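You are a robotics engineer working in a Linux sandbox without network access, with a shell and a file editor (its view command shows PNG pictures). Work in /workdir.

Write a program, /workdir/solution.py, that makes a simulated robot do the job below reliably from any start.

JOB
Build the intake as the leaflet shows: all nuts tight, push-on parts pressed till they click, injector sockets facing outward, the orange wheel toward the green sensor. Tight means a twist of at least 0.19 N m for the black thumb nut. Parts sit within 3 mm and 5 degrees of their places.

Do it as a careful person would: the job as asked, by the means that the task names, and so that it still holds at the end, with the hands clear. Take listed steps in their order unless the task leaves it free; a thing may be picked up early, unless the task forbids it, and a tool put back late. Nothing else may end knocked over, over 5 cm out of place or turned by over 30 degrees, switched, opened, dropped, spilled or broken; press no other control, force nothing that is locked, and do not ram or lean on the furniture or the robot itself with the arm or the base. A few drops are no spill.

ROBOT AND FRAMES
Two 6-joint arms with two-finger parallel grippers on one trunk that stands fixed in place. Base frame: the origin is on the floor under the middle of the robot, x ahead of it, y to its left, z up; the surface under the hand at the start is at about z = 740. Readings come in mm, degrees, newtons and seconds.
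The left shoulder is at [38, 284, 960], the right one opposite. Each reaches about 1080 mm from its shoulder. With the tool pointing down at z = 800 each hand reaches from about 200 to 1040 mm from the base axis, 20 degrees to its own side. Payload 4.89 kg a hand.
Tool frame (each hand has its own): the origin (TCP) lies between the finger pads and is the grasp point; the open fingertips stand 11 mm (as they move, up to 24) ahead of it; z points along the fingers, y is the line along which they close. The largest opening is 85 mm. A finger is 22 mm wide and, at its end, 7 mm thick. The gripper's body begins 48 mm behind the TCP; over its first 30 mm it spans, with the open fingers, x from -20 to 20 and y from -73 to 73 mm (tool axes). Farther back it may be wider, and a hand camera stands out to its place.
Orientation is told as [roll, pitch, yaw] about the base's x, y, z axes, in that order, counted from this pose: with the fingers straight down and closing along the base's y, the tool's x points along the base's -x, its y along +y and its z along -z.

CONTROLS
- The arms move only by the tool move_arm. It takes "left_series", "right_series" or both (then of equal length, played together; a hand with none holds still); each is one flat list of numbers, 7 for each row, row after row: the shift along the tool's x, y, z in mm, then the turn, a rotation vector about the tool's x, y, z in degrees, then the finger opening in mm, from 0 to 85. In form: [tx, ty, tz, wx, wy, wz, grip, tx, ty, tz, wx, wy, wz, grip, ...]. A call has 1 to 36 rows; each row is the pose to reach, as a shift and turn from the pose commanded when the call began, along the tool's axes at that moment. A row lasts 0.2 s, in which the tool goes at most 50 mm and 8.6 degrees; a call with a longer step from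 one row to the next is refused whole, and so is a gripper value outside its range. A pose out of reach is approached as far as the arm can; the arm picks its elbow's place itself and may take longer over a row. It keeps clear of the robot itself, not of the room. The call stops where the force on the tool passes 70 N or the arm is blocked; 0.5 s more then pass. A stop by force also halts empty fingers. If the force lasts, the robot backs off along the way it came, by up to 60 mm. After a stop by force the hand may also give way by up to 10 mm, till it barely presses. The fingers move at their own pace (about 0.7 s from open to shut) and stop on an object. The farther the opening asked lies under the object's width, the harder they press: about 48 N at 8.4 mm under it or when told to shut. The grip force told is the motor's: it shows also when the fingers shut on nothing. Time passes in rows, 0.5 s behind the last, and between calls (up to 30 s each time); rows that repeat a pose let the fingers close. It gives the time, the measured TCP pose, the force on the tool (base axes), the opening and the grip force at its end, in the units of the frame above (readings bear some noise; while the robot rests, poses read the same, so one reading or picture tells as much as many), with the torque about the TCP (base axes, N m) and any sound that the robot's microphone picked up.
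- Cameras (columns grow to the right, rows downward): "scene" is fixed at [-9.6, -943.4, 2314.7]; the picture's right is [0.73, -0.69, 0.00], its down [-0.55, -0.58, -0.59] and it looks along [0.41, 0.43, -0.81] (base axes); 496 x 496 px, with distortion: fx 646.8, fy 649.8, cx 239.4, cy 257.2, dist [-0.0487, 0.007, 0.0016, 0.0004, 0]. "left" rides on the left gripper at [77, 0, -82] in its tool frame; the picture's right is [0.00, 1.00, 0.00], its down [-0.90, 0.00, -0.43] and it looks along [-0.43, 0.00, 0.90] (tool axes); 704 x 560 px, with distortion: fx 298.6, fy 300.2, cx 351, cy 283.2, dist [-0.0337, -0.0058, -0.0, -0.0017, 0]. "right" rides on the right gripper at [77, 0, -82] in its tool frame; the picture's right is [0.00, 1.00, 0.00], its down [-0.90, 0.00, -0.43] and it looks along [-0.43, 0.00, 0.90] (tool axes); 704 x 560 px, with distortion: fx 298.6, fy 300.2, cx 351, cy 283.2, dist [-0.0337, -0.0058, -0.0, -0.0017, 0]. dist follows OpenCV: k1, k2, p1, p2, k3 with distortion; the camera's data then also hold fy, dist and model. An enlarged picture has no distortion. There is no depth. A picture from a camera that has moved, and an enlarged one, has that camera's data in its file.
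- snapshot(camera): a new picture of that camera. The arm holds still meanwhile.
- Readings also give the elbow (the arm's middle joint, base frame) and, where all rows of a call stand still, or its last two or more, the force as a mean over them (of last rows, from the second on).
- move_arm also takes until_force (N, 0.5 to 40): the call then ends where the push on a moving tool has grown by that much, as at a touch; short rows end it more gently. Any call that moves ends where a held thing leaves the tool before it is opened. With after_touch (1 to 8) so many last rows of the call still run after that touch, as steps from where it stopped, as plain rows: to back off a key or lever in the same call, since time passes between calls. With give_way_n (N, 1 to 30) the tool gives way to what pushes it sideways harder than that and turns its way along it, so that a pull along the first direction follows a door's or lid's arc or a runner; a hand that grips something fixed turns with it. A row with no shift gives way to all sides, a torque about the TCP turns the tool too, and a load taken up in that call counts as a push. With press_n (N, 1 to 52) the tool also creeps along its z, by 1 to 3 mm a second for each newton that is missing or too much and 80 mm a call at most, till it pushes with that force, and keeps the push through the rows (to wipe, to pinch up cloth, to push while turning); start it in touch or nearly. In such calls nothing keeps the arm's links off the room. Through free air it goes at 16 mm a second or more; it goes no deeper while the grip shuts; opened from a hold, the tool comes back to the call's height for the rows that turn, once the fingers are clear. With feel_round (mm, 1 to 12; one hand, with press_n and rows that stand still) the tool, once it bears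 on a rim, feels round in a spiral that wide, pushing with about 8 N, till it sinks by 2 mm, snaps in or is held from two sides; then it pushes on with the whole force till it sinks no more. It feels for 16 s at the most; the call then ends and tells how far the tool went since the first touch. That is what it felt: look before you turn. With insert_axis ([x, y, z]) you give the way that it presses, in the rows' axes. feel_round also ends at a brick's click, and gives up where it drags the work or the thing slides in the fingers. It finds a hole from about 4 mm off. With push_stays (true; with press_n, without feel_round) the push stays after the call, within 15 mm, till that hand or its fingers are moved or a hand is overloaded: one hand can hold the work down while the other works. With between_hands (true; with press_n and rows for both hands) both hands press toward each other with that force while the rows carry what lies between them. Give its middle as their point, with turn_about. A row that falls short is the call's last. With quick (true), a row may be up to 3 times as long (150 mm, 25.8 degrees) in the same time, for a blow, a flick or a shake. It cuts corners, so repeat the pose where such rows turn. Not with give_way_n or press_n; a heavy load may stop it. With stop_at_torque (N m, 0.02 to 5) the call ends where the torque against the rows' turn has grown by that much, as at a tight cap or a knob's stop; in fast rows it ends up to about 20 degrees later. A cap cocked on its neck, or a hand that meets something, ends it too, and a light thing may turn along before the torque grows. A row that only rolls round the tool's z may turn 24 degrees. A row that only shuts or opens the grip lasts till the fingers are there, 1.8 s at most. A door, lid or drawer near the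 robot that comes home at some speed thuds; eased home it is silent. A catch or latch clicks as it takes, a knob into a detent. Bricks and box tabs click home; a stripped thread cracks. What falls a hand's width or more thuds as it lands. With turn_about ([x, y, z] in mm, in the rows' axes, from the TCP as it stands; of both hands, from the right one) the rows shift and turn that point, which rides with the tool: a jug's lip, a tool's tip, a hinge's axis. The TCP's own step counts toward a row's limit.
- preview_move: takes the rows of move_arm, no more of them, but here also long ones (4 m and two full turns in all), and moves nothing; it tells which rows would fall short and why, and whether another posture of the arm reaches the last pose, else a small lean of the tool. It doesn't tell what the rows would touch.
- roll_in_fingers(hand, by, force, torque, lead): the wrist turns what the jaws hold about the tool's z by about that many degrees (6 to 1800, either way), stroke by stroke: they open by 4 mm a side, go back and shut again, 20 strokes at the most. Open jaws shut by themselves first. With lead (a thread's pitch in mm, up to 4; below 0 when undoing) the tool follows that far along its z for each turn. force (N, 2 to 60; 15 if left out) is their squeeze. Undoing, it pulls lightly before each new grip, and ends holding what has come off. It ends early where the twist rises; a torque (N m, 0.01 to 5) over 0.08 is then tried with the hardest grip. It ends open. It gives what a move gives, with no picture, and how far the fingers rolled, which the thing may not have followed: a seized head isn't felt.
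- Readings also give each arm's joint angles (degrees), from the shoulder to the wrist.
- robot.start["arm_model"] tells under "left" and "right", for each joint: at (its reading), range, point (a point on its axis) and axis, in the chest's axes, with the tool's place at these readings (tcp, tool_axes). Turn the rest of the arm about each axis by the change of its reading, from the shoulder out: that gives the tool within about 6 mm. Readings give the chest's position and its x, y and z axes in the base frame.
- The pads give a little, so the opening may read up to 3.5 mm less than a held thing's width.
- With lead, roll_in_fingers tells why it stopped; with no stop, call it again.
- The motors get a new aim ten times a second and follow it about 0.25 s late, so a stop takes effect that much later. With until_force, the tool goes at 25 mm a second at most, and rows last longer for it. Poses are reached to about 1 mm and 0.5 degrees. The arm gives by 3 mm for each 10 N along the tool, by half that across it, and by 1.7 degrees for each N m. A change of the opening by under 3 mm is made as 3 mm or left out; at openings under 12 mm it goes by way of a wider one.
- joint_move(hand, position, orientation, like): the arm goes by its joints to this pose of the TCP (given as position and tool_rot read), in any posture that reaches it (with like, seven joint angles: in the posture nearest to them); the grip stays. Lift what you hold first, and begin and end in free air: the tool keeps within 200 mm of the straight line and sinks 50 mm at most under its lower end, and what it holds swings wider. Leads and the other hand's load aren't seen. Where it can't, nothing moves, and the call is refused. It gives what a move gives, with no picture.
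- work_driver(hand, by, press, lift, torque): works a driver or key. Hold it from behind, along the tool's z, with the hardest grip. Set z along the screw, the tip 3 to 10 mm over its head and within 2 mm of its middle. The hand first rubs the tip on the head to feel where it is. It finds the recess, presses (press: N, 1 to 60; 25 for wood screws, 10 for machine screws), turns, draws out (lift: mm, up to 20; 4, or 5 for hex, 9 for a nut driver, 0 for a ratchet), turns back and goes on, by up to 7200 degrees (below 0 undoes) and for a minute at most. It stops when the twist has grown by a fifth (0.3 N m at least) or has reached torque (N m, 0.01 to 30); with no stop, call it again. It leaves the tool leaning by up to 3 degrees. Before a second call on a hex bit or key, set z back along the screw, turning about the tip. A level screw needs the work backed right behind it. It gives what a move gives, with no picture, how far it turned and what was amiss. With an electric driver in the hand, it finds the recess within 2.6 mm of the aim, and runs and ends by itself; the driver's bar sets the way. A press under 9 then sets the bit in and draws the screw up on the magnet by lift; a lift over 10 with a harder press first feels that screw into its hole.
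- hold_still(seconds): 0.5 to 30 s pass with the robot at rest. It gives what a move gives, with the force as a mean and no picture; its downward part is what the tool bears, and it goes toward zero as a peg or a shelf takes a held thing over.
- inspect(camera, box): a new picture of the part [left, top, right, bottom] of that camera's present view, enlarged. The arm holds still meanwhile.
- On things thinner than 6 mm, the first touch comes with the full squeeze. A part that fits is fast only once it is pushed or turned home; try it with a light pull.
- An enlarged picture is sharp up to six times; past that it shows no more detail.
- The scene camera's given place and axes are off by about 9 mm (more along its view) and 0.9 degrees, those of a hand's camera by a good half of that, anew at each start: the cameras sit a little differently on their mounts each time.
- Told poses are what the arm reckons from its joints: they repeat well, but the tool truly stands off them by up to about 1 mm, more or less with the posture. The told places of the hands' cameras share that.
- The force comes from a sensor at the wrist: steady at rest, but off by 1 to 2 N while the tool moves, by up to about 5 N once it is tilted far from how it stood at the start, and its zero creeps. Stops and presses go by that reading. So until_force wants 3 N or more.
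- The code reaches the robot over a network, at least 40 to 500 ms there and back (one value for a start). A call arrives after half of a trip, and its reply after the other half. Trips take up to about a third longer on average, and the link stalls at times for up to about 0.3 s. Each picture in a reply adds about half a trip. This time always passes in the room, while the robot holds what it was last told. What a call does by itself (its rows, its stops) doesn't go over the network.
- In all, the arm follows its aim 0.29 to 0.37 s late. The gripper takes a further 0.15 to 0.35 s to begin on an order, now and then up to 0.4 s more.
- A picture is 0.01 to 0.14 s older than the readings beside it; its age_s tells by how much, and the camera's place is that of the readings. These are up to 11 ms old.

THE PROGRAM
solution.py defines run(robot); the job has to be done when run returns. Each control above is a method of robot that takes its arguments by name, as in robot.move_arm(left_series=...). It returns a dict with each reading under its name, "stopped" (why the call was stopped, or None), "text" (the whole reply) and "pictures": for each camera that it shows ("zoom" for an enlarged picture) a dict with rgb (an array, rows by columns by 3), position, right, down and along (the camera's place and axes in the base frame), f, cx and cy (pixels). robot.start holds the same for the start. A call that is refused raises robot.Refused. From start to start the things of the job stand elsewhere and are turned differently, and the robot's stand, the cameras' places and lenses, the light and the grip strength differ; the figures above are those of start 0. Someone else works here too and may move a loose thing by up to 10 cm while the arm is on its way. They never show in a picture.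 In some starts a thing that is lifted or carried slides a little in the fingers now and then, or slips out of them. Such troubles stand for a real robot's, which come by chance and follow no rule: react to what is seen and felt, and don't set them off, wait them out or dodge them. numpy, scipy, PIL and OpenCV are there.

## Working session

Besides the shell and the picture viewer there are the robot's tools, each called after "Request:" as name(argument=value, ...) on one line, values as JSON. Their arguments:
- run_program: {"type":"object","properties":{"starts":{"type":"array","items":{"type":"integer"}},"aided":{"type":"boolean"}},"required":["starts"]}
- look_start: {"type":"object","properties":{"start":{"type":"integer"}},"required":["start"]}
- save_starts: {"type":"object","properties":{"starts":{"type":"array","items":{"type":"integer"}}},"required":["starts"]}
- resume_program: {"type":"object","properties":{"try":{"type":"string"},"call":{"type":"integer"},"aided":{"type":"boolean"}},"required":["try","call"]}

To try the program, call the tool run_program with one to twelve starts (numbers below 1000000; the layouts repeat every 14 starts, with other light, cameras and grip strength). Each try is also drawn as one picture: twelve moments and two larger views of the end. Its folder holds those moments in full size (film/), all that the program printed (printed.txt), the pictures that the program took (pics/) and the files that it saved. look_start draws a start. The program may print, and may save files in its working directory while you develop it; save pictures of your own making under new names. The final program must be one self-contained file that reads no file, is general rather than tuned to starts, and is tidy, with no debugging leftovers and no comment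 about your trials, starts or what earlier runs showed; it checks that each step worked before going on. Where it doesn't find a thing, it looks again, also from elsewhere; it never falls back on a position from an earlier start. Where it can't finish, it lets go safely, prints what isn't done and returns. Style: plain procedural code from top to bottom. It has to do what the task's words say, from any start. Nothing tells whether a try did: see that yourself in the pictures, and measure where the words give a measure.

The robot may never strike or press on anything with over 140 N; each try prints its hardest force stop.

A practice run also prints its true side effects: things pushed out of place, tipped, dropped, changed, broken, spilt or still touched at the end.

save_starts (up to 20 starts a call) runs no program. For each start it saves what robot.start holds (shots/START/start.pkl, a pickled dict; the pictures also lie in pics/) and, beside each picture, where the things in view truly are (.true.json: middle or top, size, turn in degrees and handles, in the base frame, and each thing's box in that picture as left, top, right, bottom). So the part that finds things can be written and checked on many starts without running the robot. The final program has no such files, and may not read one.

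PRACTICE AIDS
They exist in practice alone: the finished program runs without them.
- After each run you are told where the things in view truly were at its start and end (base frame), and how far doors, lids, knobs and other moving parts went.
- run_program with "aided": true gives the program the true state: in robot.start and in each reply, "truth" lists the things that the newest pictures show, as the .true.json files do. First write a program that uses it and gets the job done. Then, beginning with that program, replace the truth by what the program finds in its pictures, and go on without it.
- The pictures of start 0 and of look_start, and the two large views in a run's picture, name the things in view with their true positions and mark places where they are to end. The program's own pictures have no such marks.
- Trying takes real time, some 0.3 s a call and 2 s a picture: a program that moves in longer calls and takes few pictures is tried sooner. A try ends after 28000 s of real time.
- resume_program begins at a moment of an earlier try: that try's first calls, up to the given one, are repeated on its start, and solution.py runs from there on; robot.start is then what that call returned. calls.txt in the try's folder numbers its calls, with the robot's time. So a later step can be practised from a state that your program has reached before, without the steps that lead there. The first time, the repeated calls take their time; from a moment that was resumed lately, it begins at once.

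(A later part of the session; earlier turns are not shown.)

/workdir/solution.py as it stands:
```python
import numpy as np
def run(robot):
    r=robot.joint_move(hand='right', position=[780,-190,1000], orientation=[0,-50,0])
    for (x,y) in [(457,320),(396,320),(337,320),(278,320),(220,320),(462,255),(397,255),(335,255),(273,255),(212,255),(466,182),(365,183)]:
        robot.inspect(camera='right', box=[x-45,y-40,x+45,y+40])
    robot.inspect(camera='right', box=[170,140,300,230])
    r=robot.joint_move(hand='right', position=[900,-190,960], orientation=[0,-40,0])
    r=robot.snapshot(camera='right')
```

Request:
run_program(starts=[0])

```text
start 0: the program ran to its end; ended at 6 s after 16 calls; force stops 0; side effects: none; picture: runs/003_start0/film.png
truly, at the start (base frame, mm): red fuel rail middle [731.0, 72.0, 754.0], turned 174.0 degrees; carbon plenum cover middle [572.0, -169.0, 769.0], turned -86.0 degrees; short silver trumpet middle [592.0, -531.0, 758.0], turned -136.0 degrees; long blue trumpet middle [890.0, -217.0, 767.0], turned 80.0 degrees; long blue trumpet middle [785.0, -599.0, 767.0], turned 171.0 degrees; short silver trumpet middle [729.0, -381.0, 758.0], turned 158.0 degrees; fuel injector middle [807.0, 349.0, 748.0], turned 69.0 degrees; fuel injector middle [626.0, 191.0, 748.0], turned -109.0 degrees; fuel injector middle [948.0, 189.0, 748.0], turned -108.0 degrees; fuel injector middle [665.0, -113.0, 750.0], turned 148.0 degrees; black thumb nut middle [535.0, 140.0, 747.0], turned -81.0 degrees; black thumb nut middle [723.0, 295.0, 747.0], turned -29.0 degrees; black thumb nut middle [795.0, 252.0, 747.0], turned 17.0 degrees; black thumb nut middle [600.0, 318.0, 747.0], turned -80.0 degrees; grey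 pressure sensor middle [588.0, -404.0, 750.0], turned -29.0 degrees; green temperature sensor middle [736.0, -658.0, 749.0], turned 163.0 degrees
truly, at the end (base frame, mm): red fuel rail middle [731.0, 72.0, 754.0], turned 174.0 degrees; carbon plenum cover middle [572.0, -169.0, 769.0], turned -86.0 degrees; short silver trumpet middle [592.0, -531.0, 758.0], turned -136.0 degrees; long blue trumpet middle [890.0, -217.0, 767.0], turned 80.0 degrees; long blue trumpet middle [785.0, -599.0, 767.0], turned 171.0 degrees; short silver trumpet middle [729.0, -381.0, 758.0], turned 158.0 degrees; fuel injector middle [807.0, 349.0, 748.0], turned 69.0 degrees; fuel injector middle [626.0, 191.0, 748.0], turned -109.0 degrees; fuel injector middle [948.0, 189.0, 748.0], turned -108.0 degrees; fuel injector middle [665.0, -113.0, 750.0], turned 148.0 degrees; black thumb nut middle [535.0, 140.0, 747.0], turned -81.0 degrees; black thumb nut middle [723.0, 295.0, 747.0], turned -29.0 degrees; black thumb nut middle [795.0, 252.0, 747.0], turned 17.0 degrees; black thumb nut middle [600.0, 318.0, 747.0], turned -80.0 degrees; grey pressure sensor middle [588.0, -404.0, 750.0], turned -29.0 degrees; green temperature sensor middle [736.0, -658.0, 749.0], turned 163.0 degrees
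```

```bash
cd /workdir && python3 -c "
import cv2,glob,numpy as np
f=sorted(glob.glob('runs/003_start0/pics/*zoom.png'))
ims=[cv2.resize(cv2.imread(x)[::-1,::-1],(630,560)) for x in f]
print(len(ims), cv2.imread(f[0]).shape)
cv2.imwrite('v/l1.png',np.vstack([np.hstack(ims[0:3]),np.hstack(ims[3:6])]))
cv2.imwrite('v/l2.png',np.vstack([np.hstack(ims[7:10]),np.hstack(ims[10:13])]))
"
```

```text
13 (563, 704, 3)
```

View /workdir/v/l1.png

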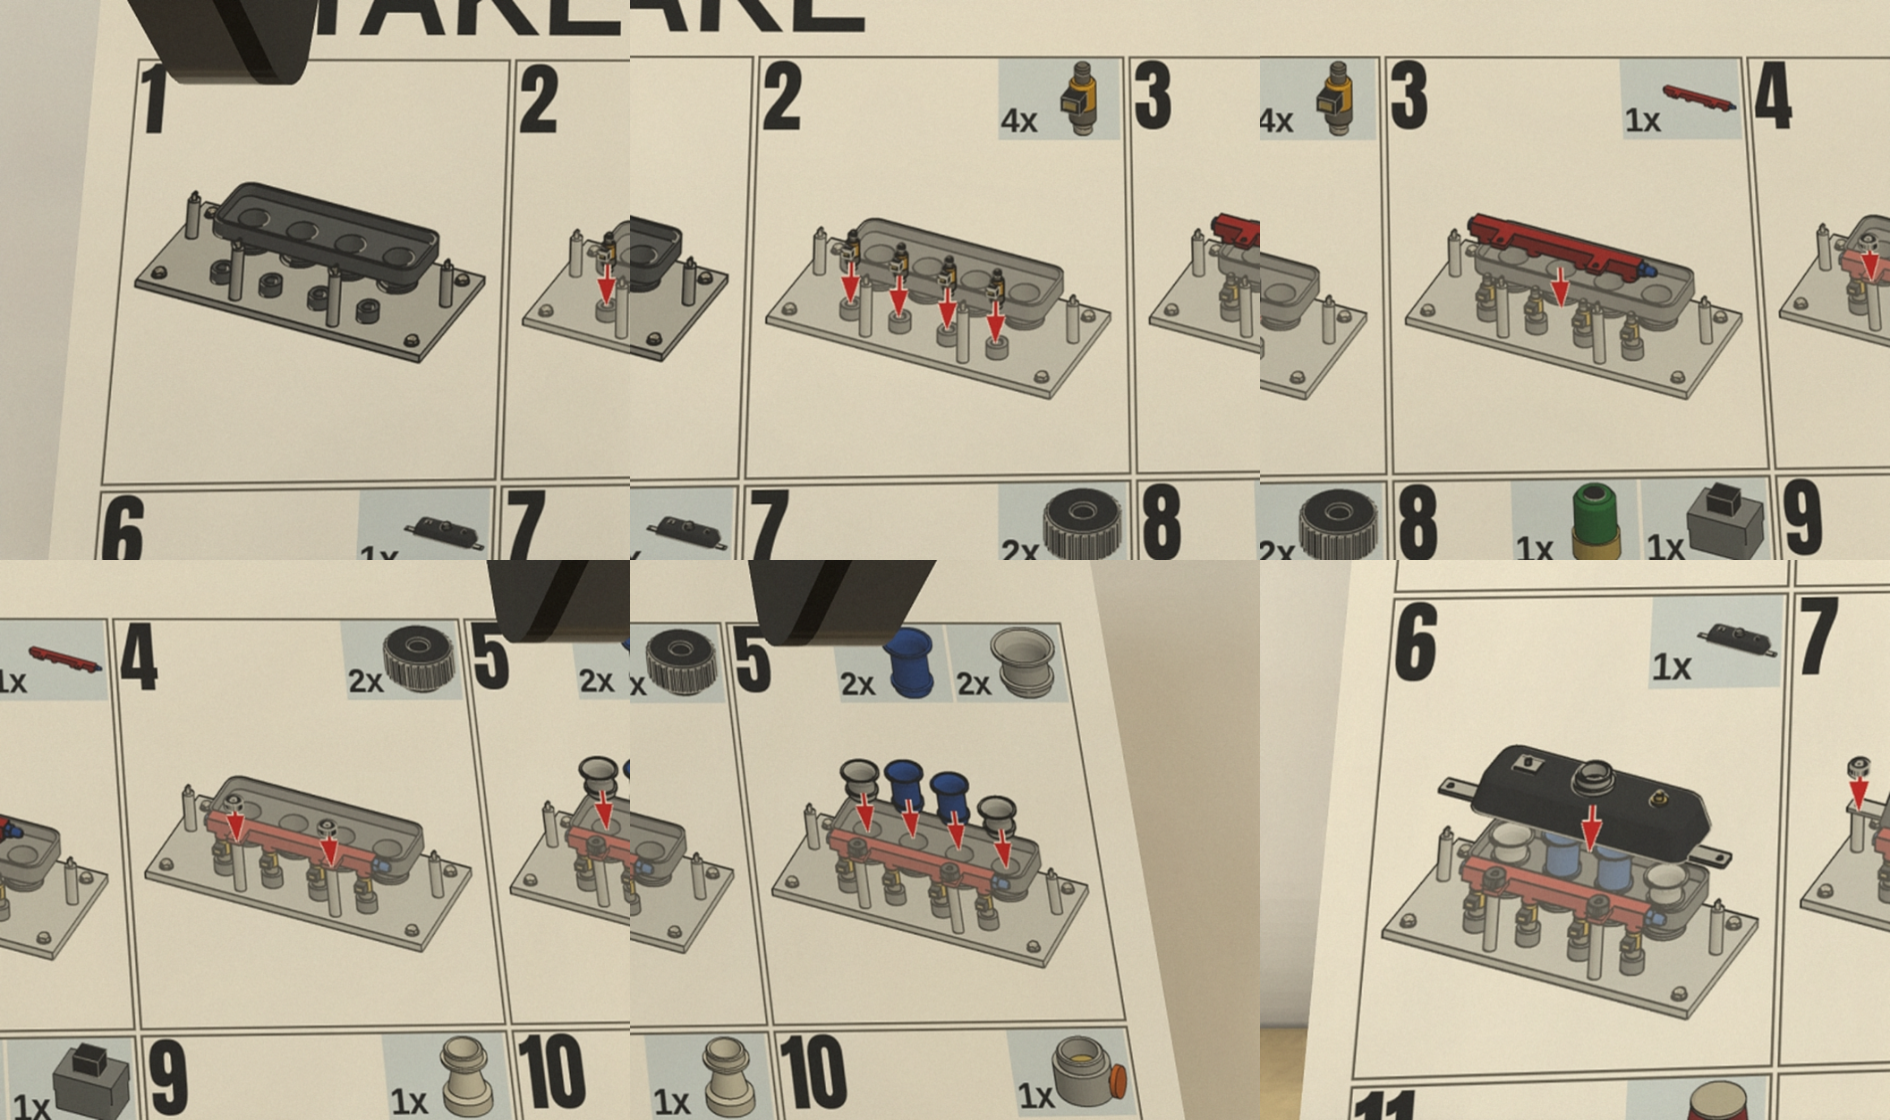

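View /workdir/v/l2.png

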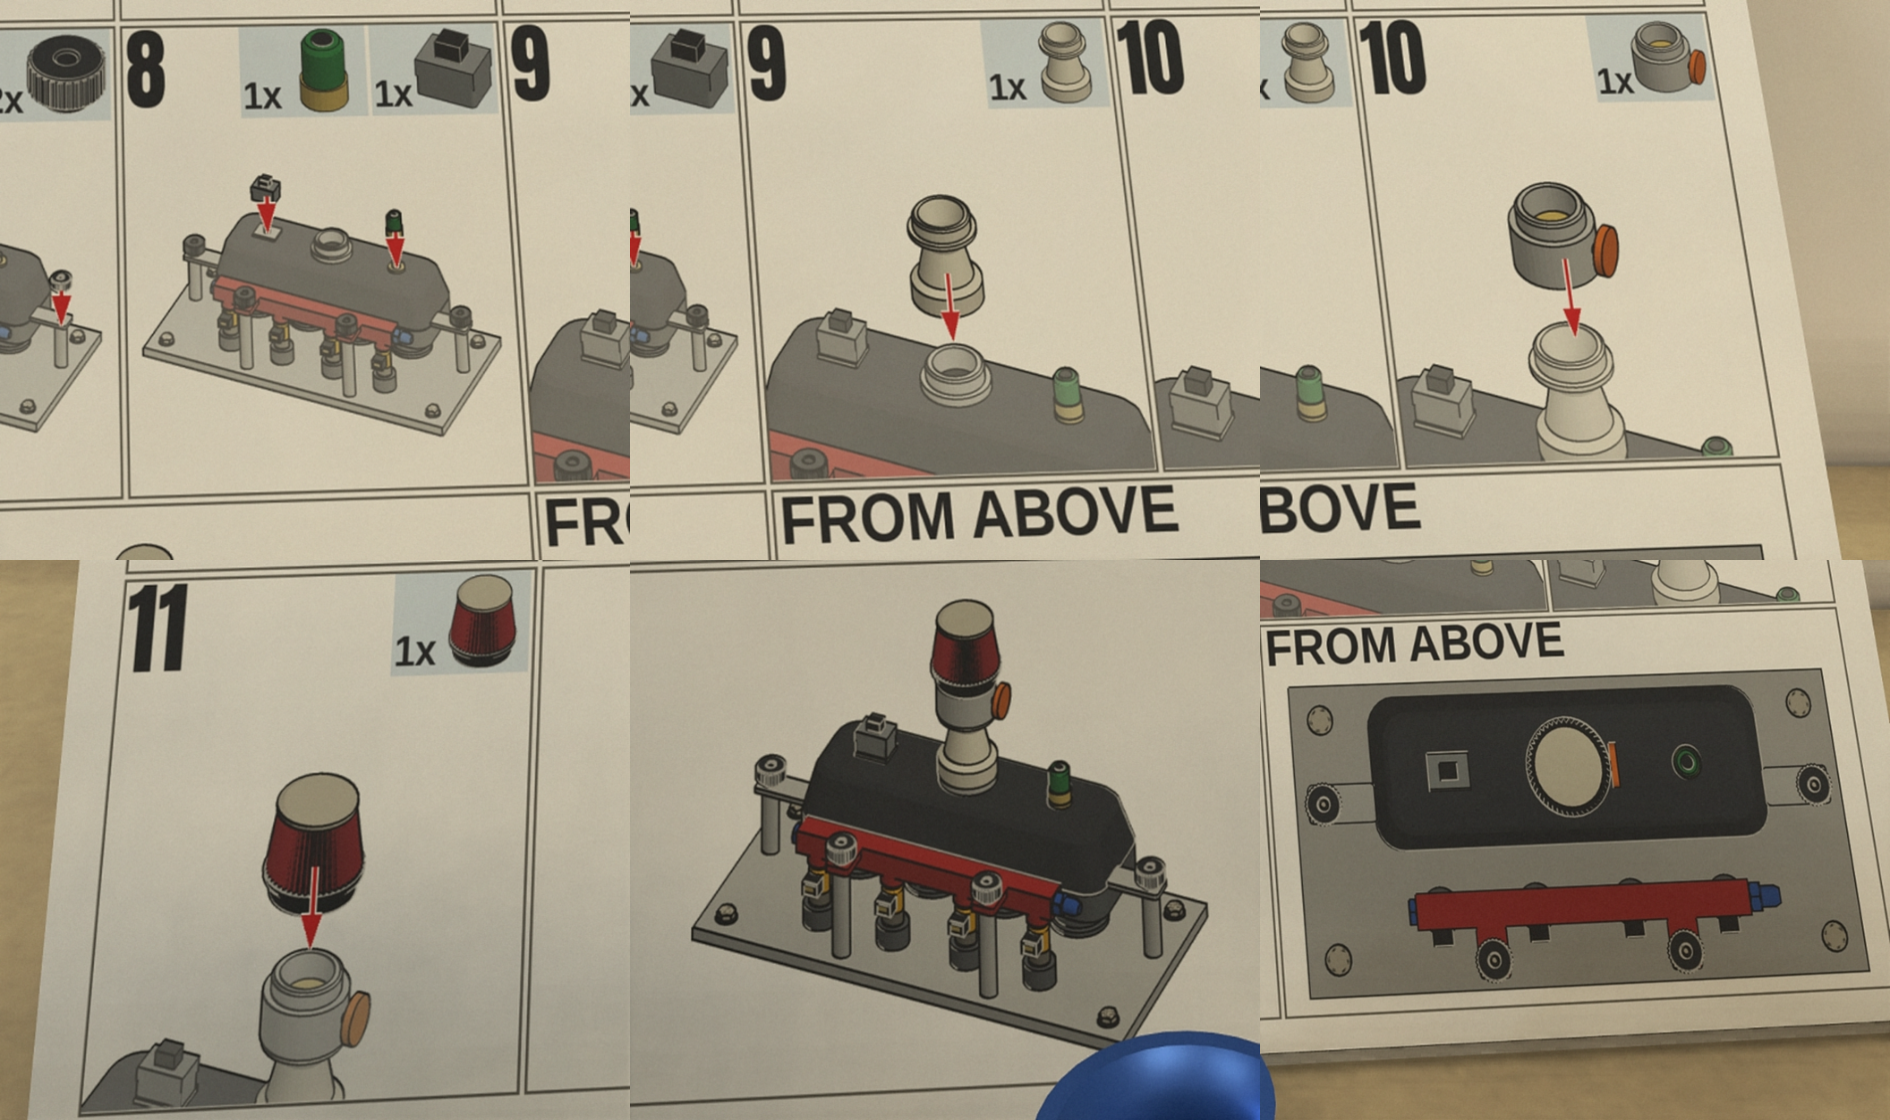

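```bash
cd /workdir
python3 -c "
import json
for i in range(14):
    T={}
    for c in ['scene','left','right']:
        for t in json.load(open(f'shots/{i}/pics/000_{c}.true.json'))['things']:
            T[(t['name'],tuple(t['centre']))]=t
    print('---',i)
    s=''
    for k,t in sorted(T.items()):
        n=t['name'].split(); n=n[0][:3]+n[-1][:4]
        s+='%s(%d,%d,%d y%d t%d) '%(n,*t['centre'],t['yaw'],t['tilt']) if n[3:] not in('nut','trum') or t['tilt']>0 else '%s(%d,%d,%d) '%(n,*t['centre'])
    print(s)
"
```

```text
--- 0
blanut(535,140,747) blanut(600,318,747) blanut(723,295,747) blanut(795,252,747) carcove(572,-169,769 y-86 t0) fueinje(626,191,748 y-109 t90) fueinje(665,-113,750 y148 t80) fueinje(807,349,748 y69 t90) fueinje(948,189,748 y-108 t90) gresens(736,-658,749 y163 t94) gresens(588,-404,750 y-29 t90) lontrum(785,-599,767) lontrum(890,-217,767) redrail(731,72,754 y174 t0) shotrum(592,-531,758) shotrum(729,-381,758) 
--- 1
blanut(611,80,747) blanut(628,168,747) blanut(686,362,747) blanut(770,263,747) carcove(579,-253,769 y-93 t0) fueinje(665,-65,750 y-164 t98) fueinje(832,239,748 y-79 t90) fueinje(893,-106,748 y108 t90) fueinje(1007,222,748 y37 t90) gresens(534,-601,749 y146 t94) gresens(858,-567,750 y47 t90) lontrum(904,-343,767) lontrum(1025,-577,767) redrail(807,74,754 y7 t0) shotrum(639,-639,758) shotrum(770,-412,758) 
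--- 2
blanut(614,-101,747) blanut(677,216,747) blanut(731,207,747) blanut(830,262,747) carcove(717,-137,769 y-98 t0) fueinje(653,142,748 y-95 t90) fueinje(798,339,748 y22 t90) fueinje(936,250,748 y-84 t90) fueinje(1010,-23,748 y70 t90) gresens(852,-549,749 y35 t94) gresens(893,-484,750 y30 t90) lontrum(762,-397,767) lontrum(890,-381,767) redrail(830,109,754 y-177 t0) shotrum(923,-605,758) shotrum(950,-711,758) 
--- 3
blanut(491,286,747) blanut(509,83,747) blanut(530,216,747) blanut(720,311,747) carcove(549,-146,769 y-84 t0) fueinje(545,339,748 y-159 t90) fueinje(783,365,748 y90 t90) fueinje(795,295,748 y101 t90) fueinje(949,273,748 y-52 t90) gresens(676,-500,749 y-153 t94) gresens(491,-432,750 y-132 t90) lontrum(559,-555,767) lontrum(840,-415,767) redrail(724,132,754 y165 t0) shotrum(599,-374,758) shotrum(754,-648,758) 
--- 4
blanut(512,227,747) blanut(550,318,747) blanut(687,182,747) blanut(718,427,747) carcove(546,-20,769 y-90 t0) fueinje(464,291,748 y-66 t90) fueinje(564,490,748 y125 t90) fueinje(842,459,748 y-105 t90) fueinje(902,274,748 y-133 t90) gresens(611,-319,749 y-155 t94) gresens(609,-270,750 y26 t90) lontrum(815,-430,767) lontrum(844,-95,767) redrail(665,239,754 y180 t0) shotrum(588,-426,758) shotrum(850,-310,758) 
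--- 5
blanut(616,251,747) blanut(624,141,747) blanut(846,563,747) blanut(854,258,747) carcove(532,142,769 y-92 t0) fueinje(569,467,748 y60 t90) fueinje(579,563,748 y149 t90) fueinje(819,336,748 y13 t90) fueinje(834,179,748 y-35 t90) gresens(540,-144,749 y61 t94) gresens(605,-275,750 y-44 t90) lontrum(590,-375,767) lontrum(875,67,767) redrail(665,389,754 y180 t0) shotrum(712,-269,758) shotrum(859,-109,758) 
--- 6
blanut(631,92,747) blanut(643,186,747) blanut(711,293,747) blanut(1049,125,747) carcove(678,-137,769 y-86 t0) fueinje(618,329,748 y46 t90) fueinje(790,259,748 y-103 t90) fueinje(828,31,750 y18 t78) fueinje(891,328,748 y124 t90) gresens(809,-486,749 y-134 t94) gresens(756,-493,750 y-38 t90) lontrum(729,-378,767) lontrum(953,-507,767) redrail(799,106,754 y176 t0) shotrum(821,-395,758) shotrum(952,-291,758) 
--- 7
blanut(591,287,747) blanut(646,199,747) blanut(730,204,747) blanut(959,193,747) carcove(603,-36,769 y91 t0) fueinje(525,317,748 y35 t90) fueinje(848,132,748 y-96 t90) fueinje(877,59,748 y173 t90) fueinje(927,132,748 y61 t90) gresens(539,-296,749 y-76 t94) gresens(853,-390,750 y16 t90) lontrum(682,-485,767) lontrum(795,-578,767) redrail(691,416,754 y-31 t0) shotrum(603,-525,758) shotrum(712,-310,758) 
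--- 8
blanut(574,198,747) blanut(585,358,747) blanut(730,328,747) blanut(841,188,747) carcove(572,-117,769 y-81 t0) fueinje(502,228,748 y85 t90) fueinje(680,400,748 y128 t90) fueinje(842,249,748 y10 t90) fueinje(848,95,748 y-39 t90) gresens(602,-497,749 y-112 t94) gresens(921,-343,750 y-74 t90) lontrum(863,-261,767) lontrum(905,-494,767) redrail(645,131,754 y180 t0) shotrum(491,-354,758) shotrum(666,-564,758) 
--- 9
blanut(699,413,747) blanut(725,272,747) blanut(799,294,747) blanut(853,446,747) carcove(662,-3,769 y-92 t0) fueinje(575,293,748 y42 t90) fueinje(626,528,748 y-23 t90) fueinje(733,503,748 y-159 t90) fueinje(791,235,750 y33 t79) gresens(583,-233,749 y57 t94) gresens(761,-503,750 y-100 t90) lontrum(806,-257,767) lontrum(925,-171,767) redrail(1012,448,754 y61 t0) shotrum(870,-354,758) shotrum(960,-386,758) 
--- 10
blanut(636,400,747) blanut(709,443,747) blanut(785,427,747) blanut(898,374,747) carcove(669,-57,769 y-91 t0) fueinje(650,319,748 y-51 t90) fueinje(669,175,748 y20 t90) fueinje(906,226,748 y122 t90) fueinje(986,296,748 y95 t90) gresens(929,-288,749 y166 t94) gresens(801,-407,750 y-72 t90) lontrum(757,-334,767) lontrum(1007,-300,767) redrail(700,248,754 y178 t0) shotrum(950,-24,758) shotrum(961,-170,758) 
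--- 11
blanut(391,393,747) blanut(500,431,747) blanut(525,209,747) blanut(860,269,747) carcove(429,44,769 y-87 t0) fueinje(402,316,748 y71 t90) fueinje(583,464,748 y124 t90) fueinje(689,479,748 y51 t90) fueinje(725,142,748 y178 t90) gresens(520,-89,749 y-33 t94) gresens(517,21,750 y-86 t90) lontrum(485,-375,767) lontrum(730,-248,767) redrail(605,293,754 y-178 t0) shotrum(744,-63,758) shotrum(786,-360,758) 
--- 12
blanut(534,389,747) blanut(542,238,747) blanut(769,359,747) blanut(822,-16,747) carcove(546,-70,769 y-90 t0) fueinje(463,152,748 y52 t90) fueinje(539,176,748 y167 t90) fueinje(540,295,748 y-138 t90) fueinje(666,424,748 y-142 t90) gresens(803,-495,749 y98 t94) gresens(492,-315,750 y-23 t90) lontrum(719,-411,767) lontrum(832,-109,767) redrail(745,148,754 y5 t0) shotrum(662,-487,758) shotrum(872,-316,758) 
--- 13
blanut(652,394,747) blanut(697,129,747) blanut(705,381,747) blanut(924,365,747) carcove(627,-104,769 y-88 t0) fueinje(626,199,748 y-87 t90) fueinje(659,259,748 y-126 t90) fueinje(724,171,748 y-98 t90) fueinje(955,0,748 y-6 t90) gresens(612,-452,749 y-89 t94) gresens(938,-277,750 y-13 t90) lontrum(950,-146,767) lontrum(965,-432,767) redrail(731,-85,754 y90 t0) shotrum(702,-373,758) shotrum(907,-344,758) 
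```

Request:
save_starts(starts=[14,15,27,28])

```text
shots/14: start.pkl, pics/000_scene.true.json, pics/000_right.true.json, pics/000_left.true.json
shots/15: start.pkl, pics/000_scene.true.json, pics/000_right.true.json, pics/000_left.true.json
shots/27: start.pkl, pics/000_scene.true.json, pics/000_right.true.json, pics/000_left.true.json
shots/28: start.pkl, pics/000_scene.true.json, pics/000_right.true.json, pics/000_left.true.json
```

```bash
cd /workdir && python3 -c "
import json,pickle,cv2,numpy as np
for i in [14,15,27,28]:
    T={}
    for c in ['scene','left','right']:
        for t in json.load(open(f'shots/{i}/pics/000_{c}.true.json'))['things']:
            T[(t['name'],tuple(t['centre']))]=t
    print('---',i)
    s=''
    for k,t in sorted(T.items())[:7]:
        n=t['name'].split(); n=n[0][:3]+n[-1][:4]
        s+='%s(%d,%d,%d y%d t%d) '%(n,*t['centre'],t['yaw'],t['tilt']) if n[3:] not in('nut','trum') or t['tilt']>0 else '%s(%d,%d,%d) '%(n,*t['centre'])
    print(s)
    p=pickle.load(open(f'shots/{i}/start.pkl','rb'))
    for c in ['left','right','scene']: print({k:(v if k!='rgb' else v.shape) for k,v in p['pictures'][c].items() if k in('f','cx','cy','dist','rgb','position','along')})
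    print(p['left_position'],p['right_position'])
ims=[]
for i in [0,14,28,1,15,13,27,11,9]:
    p=pickle.load(open(f'shots/{i}/start.pkl','rb'))
    ims.append(p['pictures']['right']['rgb'][::-1,::-1,::-1])
cv2.imwrite('v/a.png',np.vstack([np.hstack(ims[k*3:k*3+3]) for k in range(3)]))
"
```

```text
--- 14
blanut(535,140,747) blanut(600,318,747) blanut(723,295,747) blanut(795,252,747) carcove(572,-169,769 y-86 t0) fueinje(626,191,748 y-109 t90) fueinje(665,-113,750 y148 t80) 
{'position': array([ 535.8,  142.2, 1167.4]), 'along': array([ 4.293e-01,  1.000e-04, -9.031e-01]), 'f': 298.6, 'cx': 351.0, 'cy': 283.2, 'dist': array([-0.0337, -0.0058, -0.    , -0.0017,  0.    ]), 'rgb': (560, 704, 3)}
{'position': array([ 556.5, -475.8, 1110.3]), 'along': array([ 4.295e-01,  1.000e-04, -9.031e-01]), 'f': 298.6, 'cx': 351.0, 'cy': 283.2, 'dist': array([-0.0337, -0.0058, -0.    , -0.0017,  0.    ]), 'rgb': (560, 704, 3)}
{'position': array([ 426.5, -207.7, 1892.8]), 'along': array([ 0.3181,  0.0231, -0.9478]), 'f': 417.7, 'cx': 239.4, 'cy': 257.2, 'dist': array([-0.0487,  0.007 ,  0.0016,  0.0004,  0.    ]), 'rgb': (496, 496, 3)}
[612.2, 141.9, 1085.5] [633.4, -476.4, 1028.2]
--- 15
blanut(611,80,747) blanut(628,168,747) blanut(686,362,747) blanut(770,263,747) carcove(579,-253,769 y-93 t0) fueinje(665,-65,750 y-164 t98) fueinje(832,239,748 y-79 t90) 
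{'position': array([ 531.5,   74. , 1106.3]), 'along': array([ 4.333e-01,  8.000e-04, -9.012e-01]), 'f': 298.6, 'cx': 351.0, 'cy': 283.2, 'dist': array([-0.0337, -0.0058, -0.    , -0.0017,  0.    ]), 'rgb': (560, 704, 3)}
{'position': array([ 434.6, -344.6, 1116. ]), 'along': array([ 4.338e-01, -1.000e-04, -9.010e-01]), 'f': 298.6, 'cx': 351.0, 'cy': 283.2, 'dist': array([-0.0337, -0.0058, -0.    , -0.0017,  0.    ]), 'rgb': (560, 704, 3)}
{'position': array([ 429.5, -271.5, 1883.4]), 'along': array([ 0.265 ,  0.0789, -0.961 ]), 'f': 394.8, 'cx': 239.4, 'cy': 257.2, 'dist': array([-0.0487,  0.007 ,  0.0016,  0.0004,  0.    ]), 'rgb': (496, 496, 3)}
[608.3, 74.0, 1024.7] [511.8, -344.9, 1034.2]
--- 27
blanut(652,394,747) blanut(697,129,747) blanut(705,381,747) blanut(924,365,747) carcove(627,-104,769 y-88 t0) fueinje(626,199,748 y-87 t90) fueinje(659,259,748 y-126 t90) 
{'position': array([ 505. ,  152.3, 1117.4]), 'along': array([ 0.4309, -0.0017, -0.9024]), 'f': 298.6, 'cx': 351.0, 'cy': 283.2, 'dist': array([-0.0337, -0.0058, -0.    , -0.0017,  0.    ]), 'rgb': (560, 704, 3)}
{'position': array([ 539.1, -465.3, 1185.2]), 'along': array([ 4.311e-01, -7.000e-04, -9.023e-01]), 'f': 298.6, 'cx': 351.0, 'cy': 283.2, 'dist': array([-0.0337, -0.0058, -0.    , -0.0017,  0.    ]), 'rgb': (560, 704, 3)}
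{'position': array([ 534. ,  -57.4, 1915.7]), 'along': array([ 0.1895, -0.0313, -0.9814]), 'f': 462.4, 'cx': 239.4, 'cy': 257.2, 'dist': array([-0.0487,  0.007 ,  0.0016,  0.0004,  0.    ]), 'rgb': (496, 496, 3)}
[581.6, 152.2, 1035.6] [615.9, -465.1, 1103.2]
--- 28
blanut(535,140,747) blanut(600,318,747) blanut(723,295,747) blanut(795,252,747) carcove(572,-169,769 y-86 t0) fueinje(626,191,748 y-109 t90) fueinje(665,-113,750 y148 t80) 
{'position': array([ 537. ,  116.1, 1101.5]), 'along': array([ 0.4302, -0.001 , -0.9027]), 'f': 298.6, 'cx': 351.0, 'cy': 283.2, 'dist': array([-0.0337, -0.0058, -0.    , -0.0017,  0.    ]), 'rgb': (560, 704, 3)}
{'position': array([ 451.7, -339.4, 1104.6]), 'along': array([ 4.295e-01, -5.000e-04, -9.031e-01]), 'f': 298.6, 'cx': 351.0, 'cy': 283.2, 'dist': array([-0.0337, -0.0058, -0.    , -0.0017,  0.    ]), 'rgb': (560, 704, 3)}
{'position': array([ 354.8, -928. , 1979.1]), 'along': array([ 0.2656,  0.5207, -0.8114]), 'f': 590.2, 'cx': 239.4, 'cy': 257.2, 'dist': array([-0.0487,  0.007 ,  0.0016,  0.0004,  0.    ]), 'rgb': (496, 496, 3)}
[614.2, 116.3, 1019.6] [528.5, -339.2, 1022.3]
```

View /workdir/v/a.png

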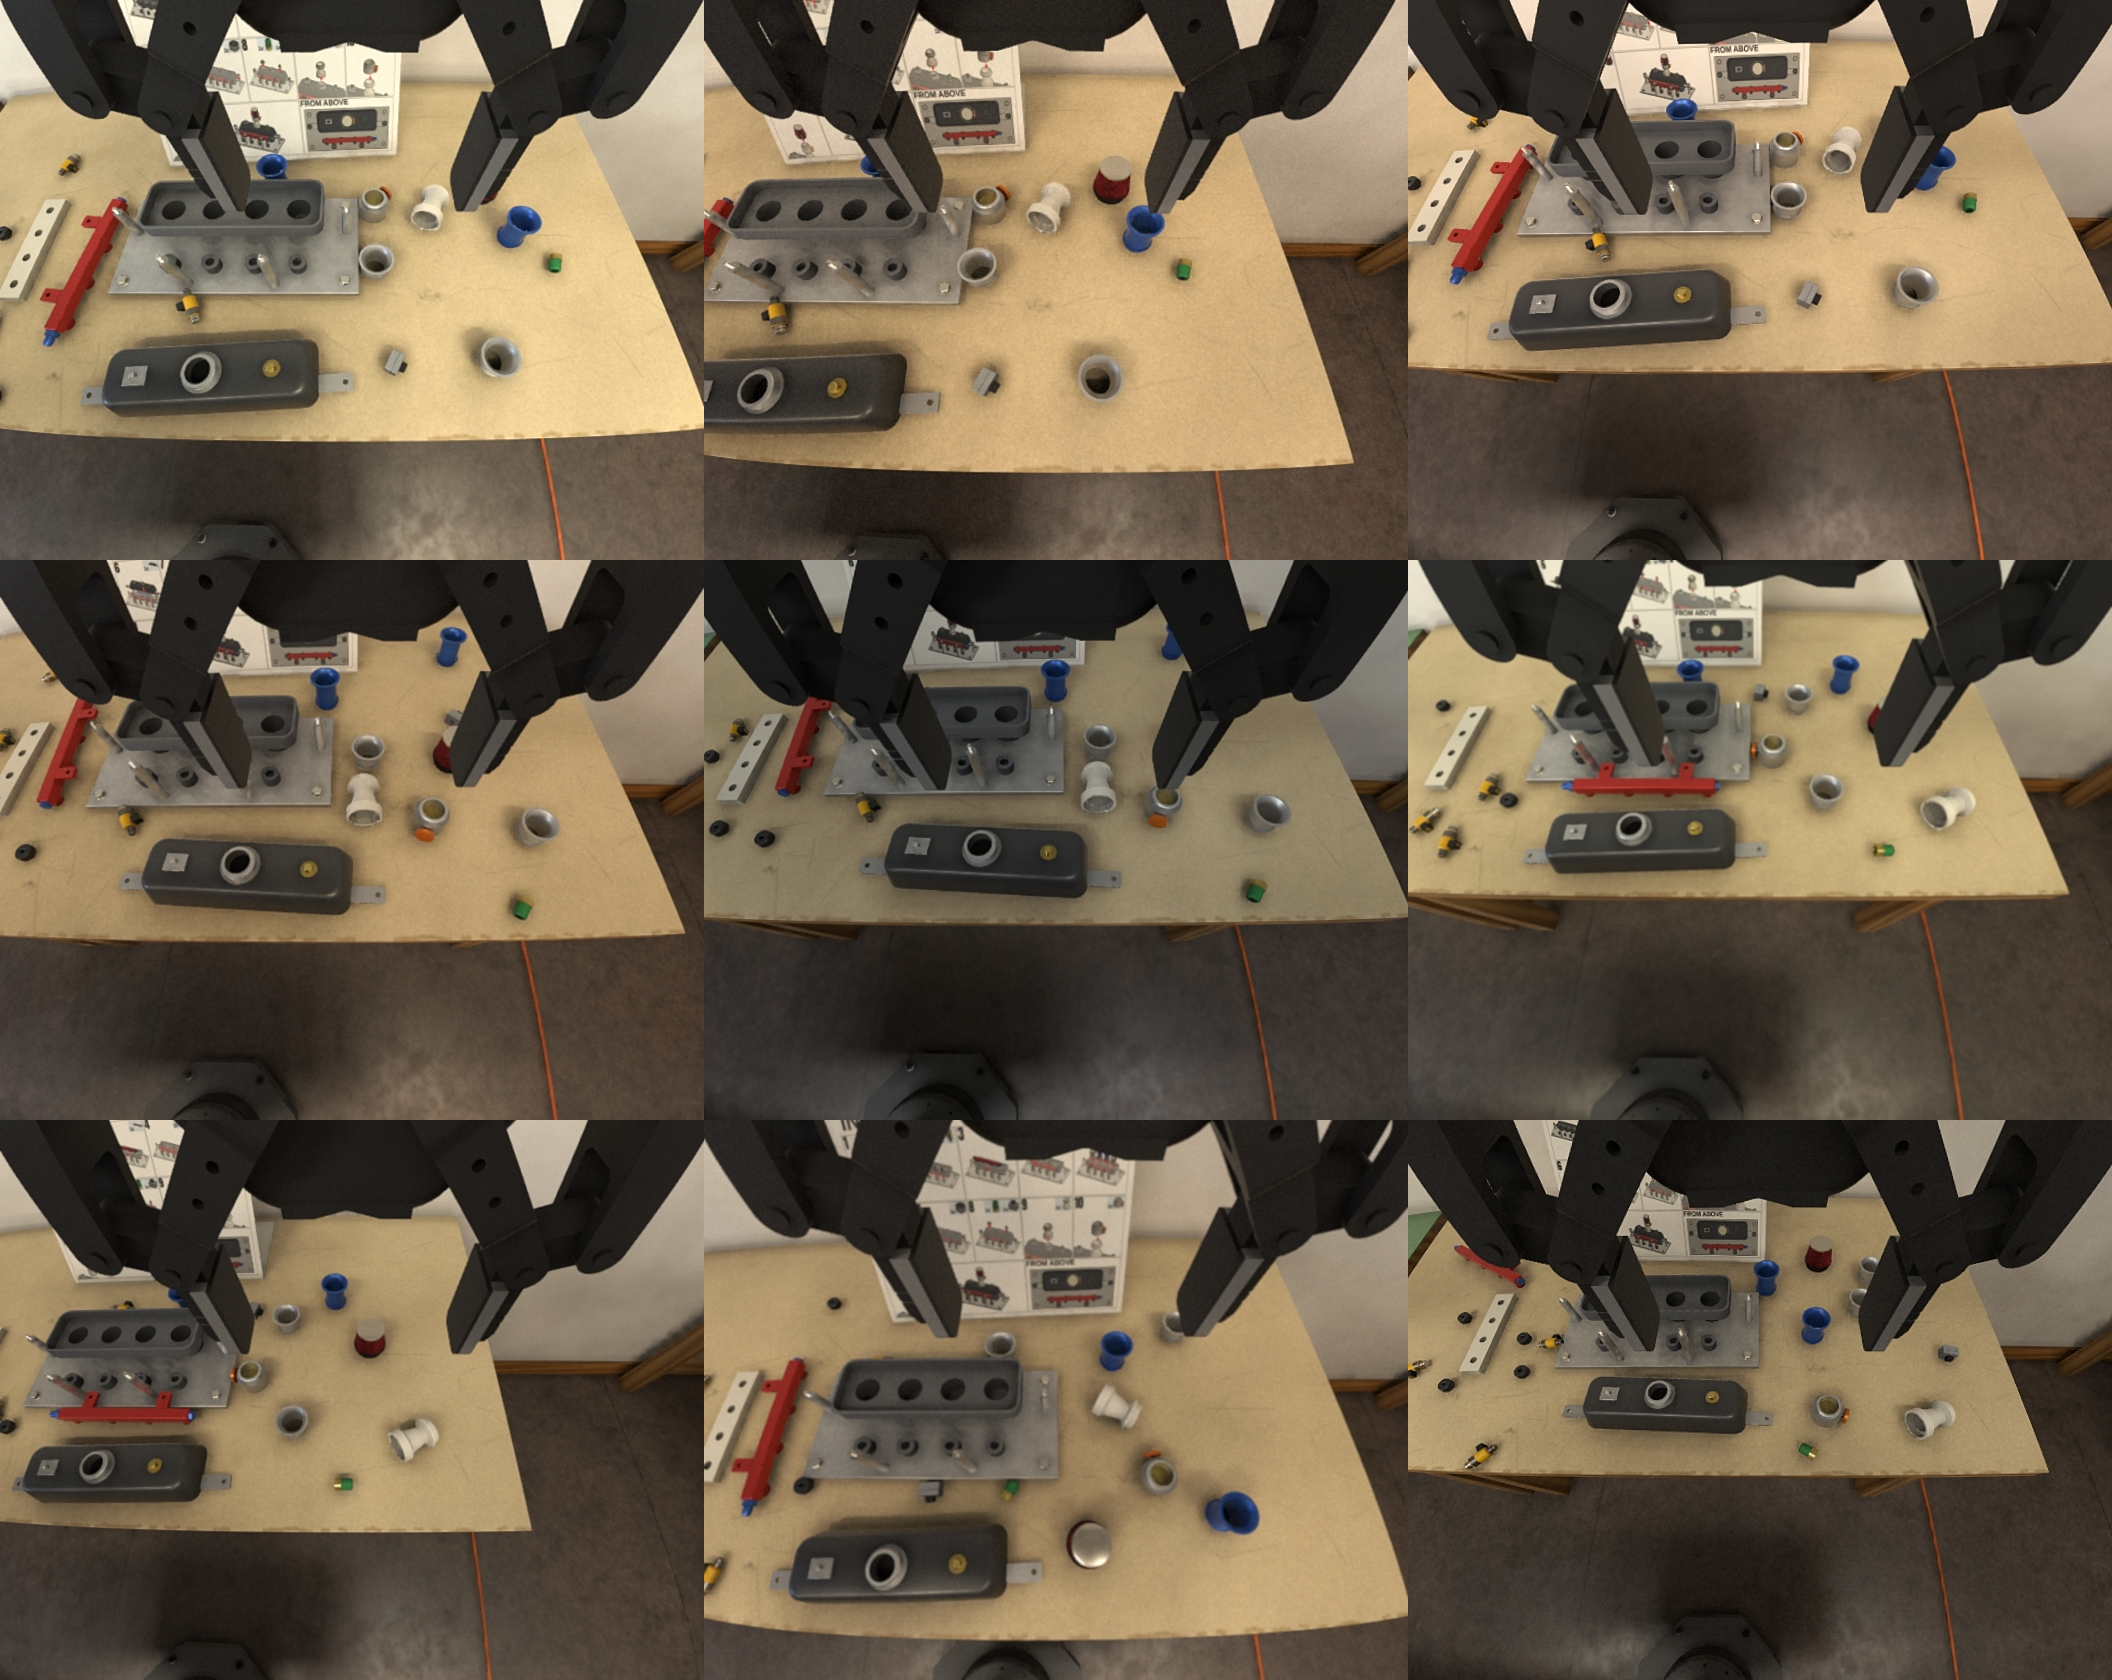

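```bash
cd /workdir && mkdir -p dev
cat > dev/base0.py <<'E'
import numpy as np, cv2, pickle, time
from scipy.spatial.transform import Rotation
R0=np.diag([-1.,1,-1])
def rot(v): return Rotation.from_rotvec(np.radians(np.asarray(v,float))).as_matrix()
def rotvec(R): return np.degrees(Rotation.from_matrix(R).as_rotvec())
def pose(p=(0,0,0),R=None):
    T=np.eye(4); T[:3,3]=p
    if R is not None: T[:3,:3]=R
    return T
inv=np.linalg.inv
def unit(v): v=np.asarray(v,float); return v/np.linalg.norm(v)
def rpy(a): return Rotation.from_euler('xyz',a,degrees=True).as_matrix()@R0
def told(r,h): return pose(r[h+'_position'],rpy(r[h+'_tool_rot']))
SIDE={'left':1,'right':-1}
def fk(h,q):
    s=SIDE[h]; a=np.radians(q); A=np.array([60,420*s,960.])
    u=np.array([np.cos(a[0]),-s*np.sin(a[0]),0]); Z=np.array([0,0,1.]); v=np.cross(Z,u)
    D=lambda t:u*np.sin(t)+Z*np.cos(t)
    d=D(a[1]+a[2]-a[3]+np.pi/2)
    W=A+425*D(a[1])+392*D(a[1]+a[2])-s*134*v+100*d
    z=np.cross(v,d)*np.sin(a[4])-s*v*np.cos(a[4])
    x=-d*np.cos(a[5])+s*np.cross(z,d)*np.sin(a[5])
    return pose(W+242*z,np.column_stack([x,np.cross(z,x),z]))
def ik(h,T):
    s=SIDE[h]; z=T[:3,2]; W=T[:3,3]-242*z-np.array([60,420*s,960.])
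    az=np.arctan2(W[1],W[0])+s*np.arcsin(134/np.hypot(W[0],W[1]))
    u=np.array([np.cos(az),np.sin(az),0]); v=np.array([-u[1],u[0],0])
    d=unit(np.cross(z,v)); P=W-100*d; a,b=P@u,P[2]
    c=(a*a+b*b-425**2-392**2)/(2*425*392)
    if abs(c)>1: return None
    q2=np.arccos(c); q1=np.arctan2(a,b)-np.arctan2(392*np.sin(q2),425+392*c)
    q3=q1+q2+np.arctan2(d[2],d@u)
    return np.degrees([-s*az,q1,q2,q3,np.arccos(-s*z@v),np.arctan2(s*T[:3,0]@np.cross(z,d),-T[:3,0]@d)])
S={}
def init(robot):
    S['robot']=robot; S['r']=robot.start
    S['cmd']={h:told(robot.start,h) for h in SIDE}; S['grip']={h:85 if robot.start[h+'_grip_force']<5 else 0 for h in SIDE}; S['pics']=[]
def send(h,Ts,grip=None,**kw):
    if grip is not None: S['grip'][h]=grip
    for i in range(0,len(Ts),36):
        C=inv(S['cmd'][h]); rows=[]
        for T in Ts[i:i+36]:
            D=C@T; rows+=[*D[:3,3],*rotvec(D[:3,:3]),S['grip'][h]]
        r=S['robot'].move_arm(**{h+'_series':[float(x) for x in rows]},**kw); S['r']=r
        S['cmd'][h]=told(r,h) if (r['stopped'] or kw) else T
        if r['stopped']: print('STOP',r['stopped']); break
    return r
def line(A,B,mm=45,deg=8):
    w=rotvec(A[:3,:3].T@B[:3,:3]); n=int(max(1,np.ceil(np.linalg.norm(B[:3,3]-A[:3,3])/mm),np.ceil(np.linalg.norm(w)/deg)))
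    return [pose(A[:3,3]+(B[:3,3]-A[:3,3])*k/n,A[:3,:3]@rot(w*k/n)) for k in range(1,n+1)]
def go(h,T,grip=None,mm=40,hold=1,**kw): return send(h,line(S['cmd'][h],T,mm)+[T]*hold,grip,**kw)
def goj(h,T,grip=None):
    a,b=ik(h,S['cmd'][h]),ik(h,T)
    if b is None or abs(b[5])>174: print('no ik',b); return None
    for n in range(1,200):
        Ts=[fk(h,a+(b-a)*k/n) for k in range(n+1)]
        if all(len(line(x,y,40,8))==1 for x,y in zip(Ts,Ts[1:])): break
    return send(h,Ts[1:]+[T]*2,grip)
MOUNT=pose([76.6,0,-82],np.column_stack([[0,1,0],[-np.cos(np.radians(25.55)),0,-np.sin(np.radians(25.55))],[-np.sin(np.radians(25.55)),0,np.cos(np.radians(25.55))]]))
def snap(h,tag=''):
    r=S['robot'].snapshot(camera=h); p=dict(r['pictures'][h]); keep(p,h,tag,r); return p
def keep(p,h,tag,r):
    p.update(hand=h,tag=tag,tool={k:told(S['r'],k) for k in SIDE},cmd=dict(S['cmd']),width={k:S['r'][k+'_gripper_width'] for k in SIDE},q=S['r'][h+'_joint angles'],truth=r.get('truth')); S['pics'].append(p)
def zoom(h,P,rad,tag=''):
    c=inv(told(S['r'],h)@MOUNT)@[*P,1]; x,y=c[:2]/c[2]; k=1-0.0337*(x*x+y*y)
    u,v=351+298.6*x*k,283.2+300.2*y*k; b=max(47,300*rad/c[2]+10); a=b*704/560
    u=np.clip(u,a,704-a); v=np.clip(v,b,560-b)
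    r=S['robot'].inspect(camera=h,box=[int(u-a),int(v-b),int(u+a),int(v+b)]); p=dict(r['pictures']['zoom']); keep(p,h,tag,r); return p
def view(P,dist,yaw,pitch):
    R=rpy([0,pitch,yaw]); d=R@MOUNT[:3,:3]@unit([0,-0.15,1])
    return pose(np.array(P)-dist*d-R@MOUNT[:3,3],R)
def save(): pickle.dump(S['pics'],open('pics.pkl','wb'))
def brief(r,h):
    print(r['clock'],np.round(r[h+'_position'],1),r[h+'_tool_rot'],'F',r[h+'_contact_force'],'M',r[h+'_moment'],'w',r[h+'_gripper_width'],r[h+'_grip_force'],{k:v for k,v in r.items() if not k.startswith(('left_','right_','chest','left j','right j')) and k not in('text','clock','truth','pictures') and v is not None})
E
python3 - <<'E'
exec(open('/workdir/dev/base0.py').read())
print(ik('left',pose([619,195.4,1022.5],rpy([0,0,0]))), ik('right',pose([772.2,-190.1,1005.8],rpy([0,-50.1,-.1]))))
for h in SIDE:
    T=pose([700,100,900],rpy([20,30,50])); print(np.abs(fk(h,ik(h,T))-T).max())
E
cat > dev/e1.py <<'E'
def run(robot):
    init(robot)
    t0=time.time()
    for h,o,P in (('right','left',[760,-170,760]),('left','right',[730,20,750])):
        goj(o,pose([450,600*SIDE[o],1100],R0))
        for dist,yaw,pitch in [(330,0,0),(330,0,30),(300,60,15),(300,120,15),(300,-60,15),(300,-120,15),(220,0,15),(220,90,0),(220,-90,0),(250,0,-20)]:
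            T=view(P,dist,yaw,pitch)
            r=goj(h,T)
            if r is None: continue
            print(np.round(ik(h,T),1),r[h+'_joint angles'],np.round(told(r,h)[:3,3]-T[:3,3],1),round(time.time()-t0,1),r['clock'])
            snap(h,'cal')
    goj('left',pose([600,150,1000],R0))
    goj('right',pose([600,-200,1100],R0))
    goj('right',view([600,150,1090],380,90,-45))
    for yaw,g in [(0,85),(90,85),(90,50),(90,20),(90,0),(-90,35)]:
        goj('left',pose([600,150,1000],rpy([0,0,yaw])),g); send('left',[S['cmd']['left']]*5)
        if yaw==0: snap('right','grip')
        zoom('right',[600,150,1060],110,'grip'); snap('left','fing')
    save()
E
cat dev/base0.py dev/e1.py > solution.py
```

```text
[  9.03784635  14.99381596  90.69934758 105.69316353  90.
   9.03784635] [ 10.13256305  27.25781005 102.93508446 179.84021741  97.83277757
   6.60494457]
2.2737367544323206e-13AttributeError: 'NoneType' object has no attribute 'radians'

The above exception was the direct cause of the following exception:

Traceback (most recent call last):
  File "<stdin>", line 4, in <module>
  File "<string>", line 16, in fk
TypeError: loop of ufunc does not support argument 0 of type NoneType which has no callable radians method
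```

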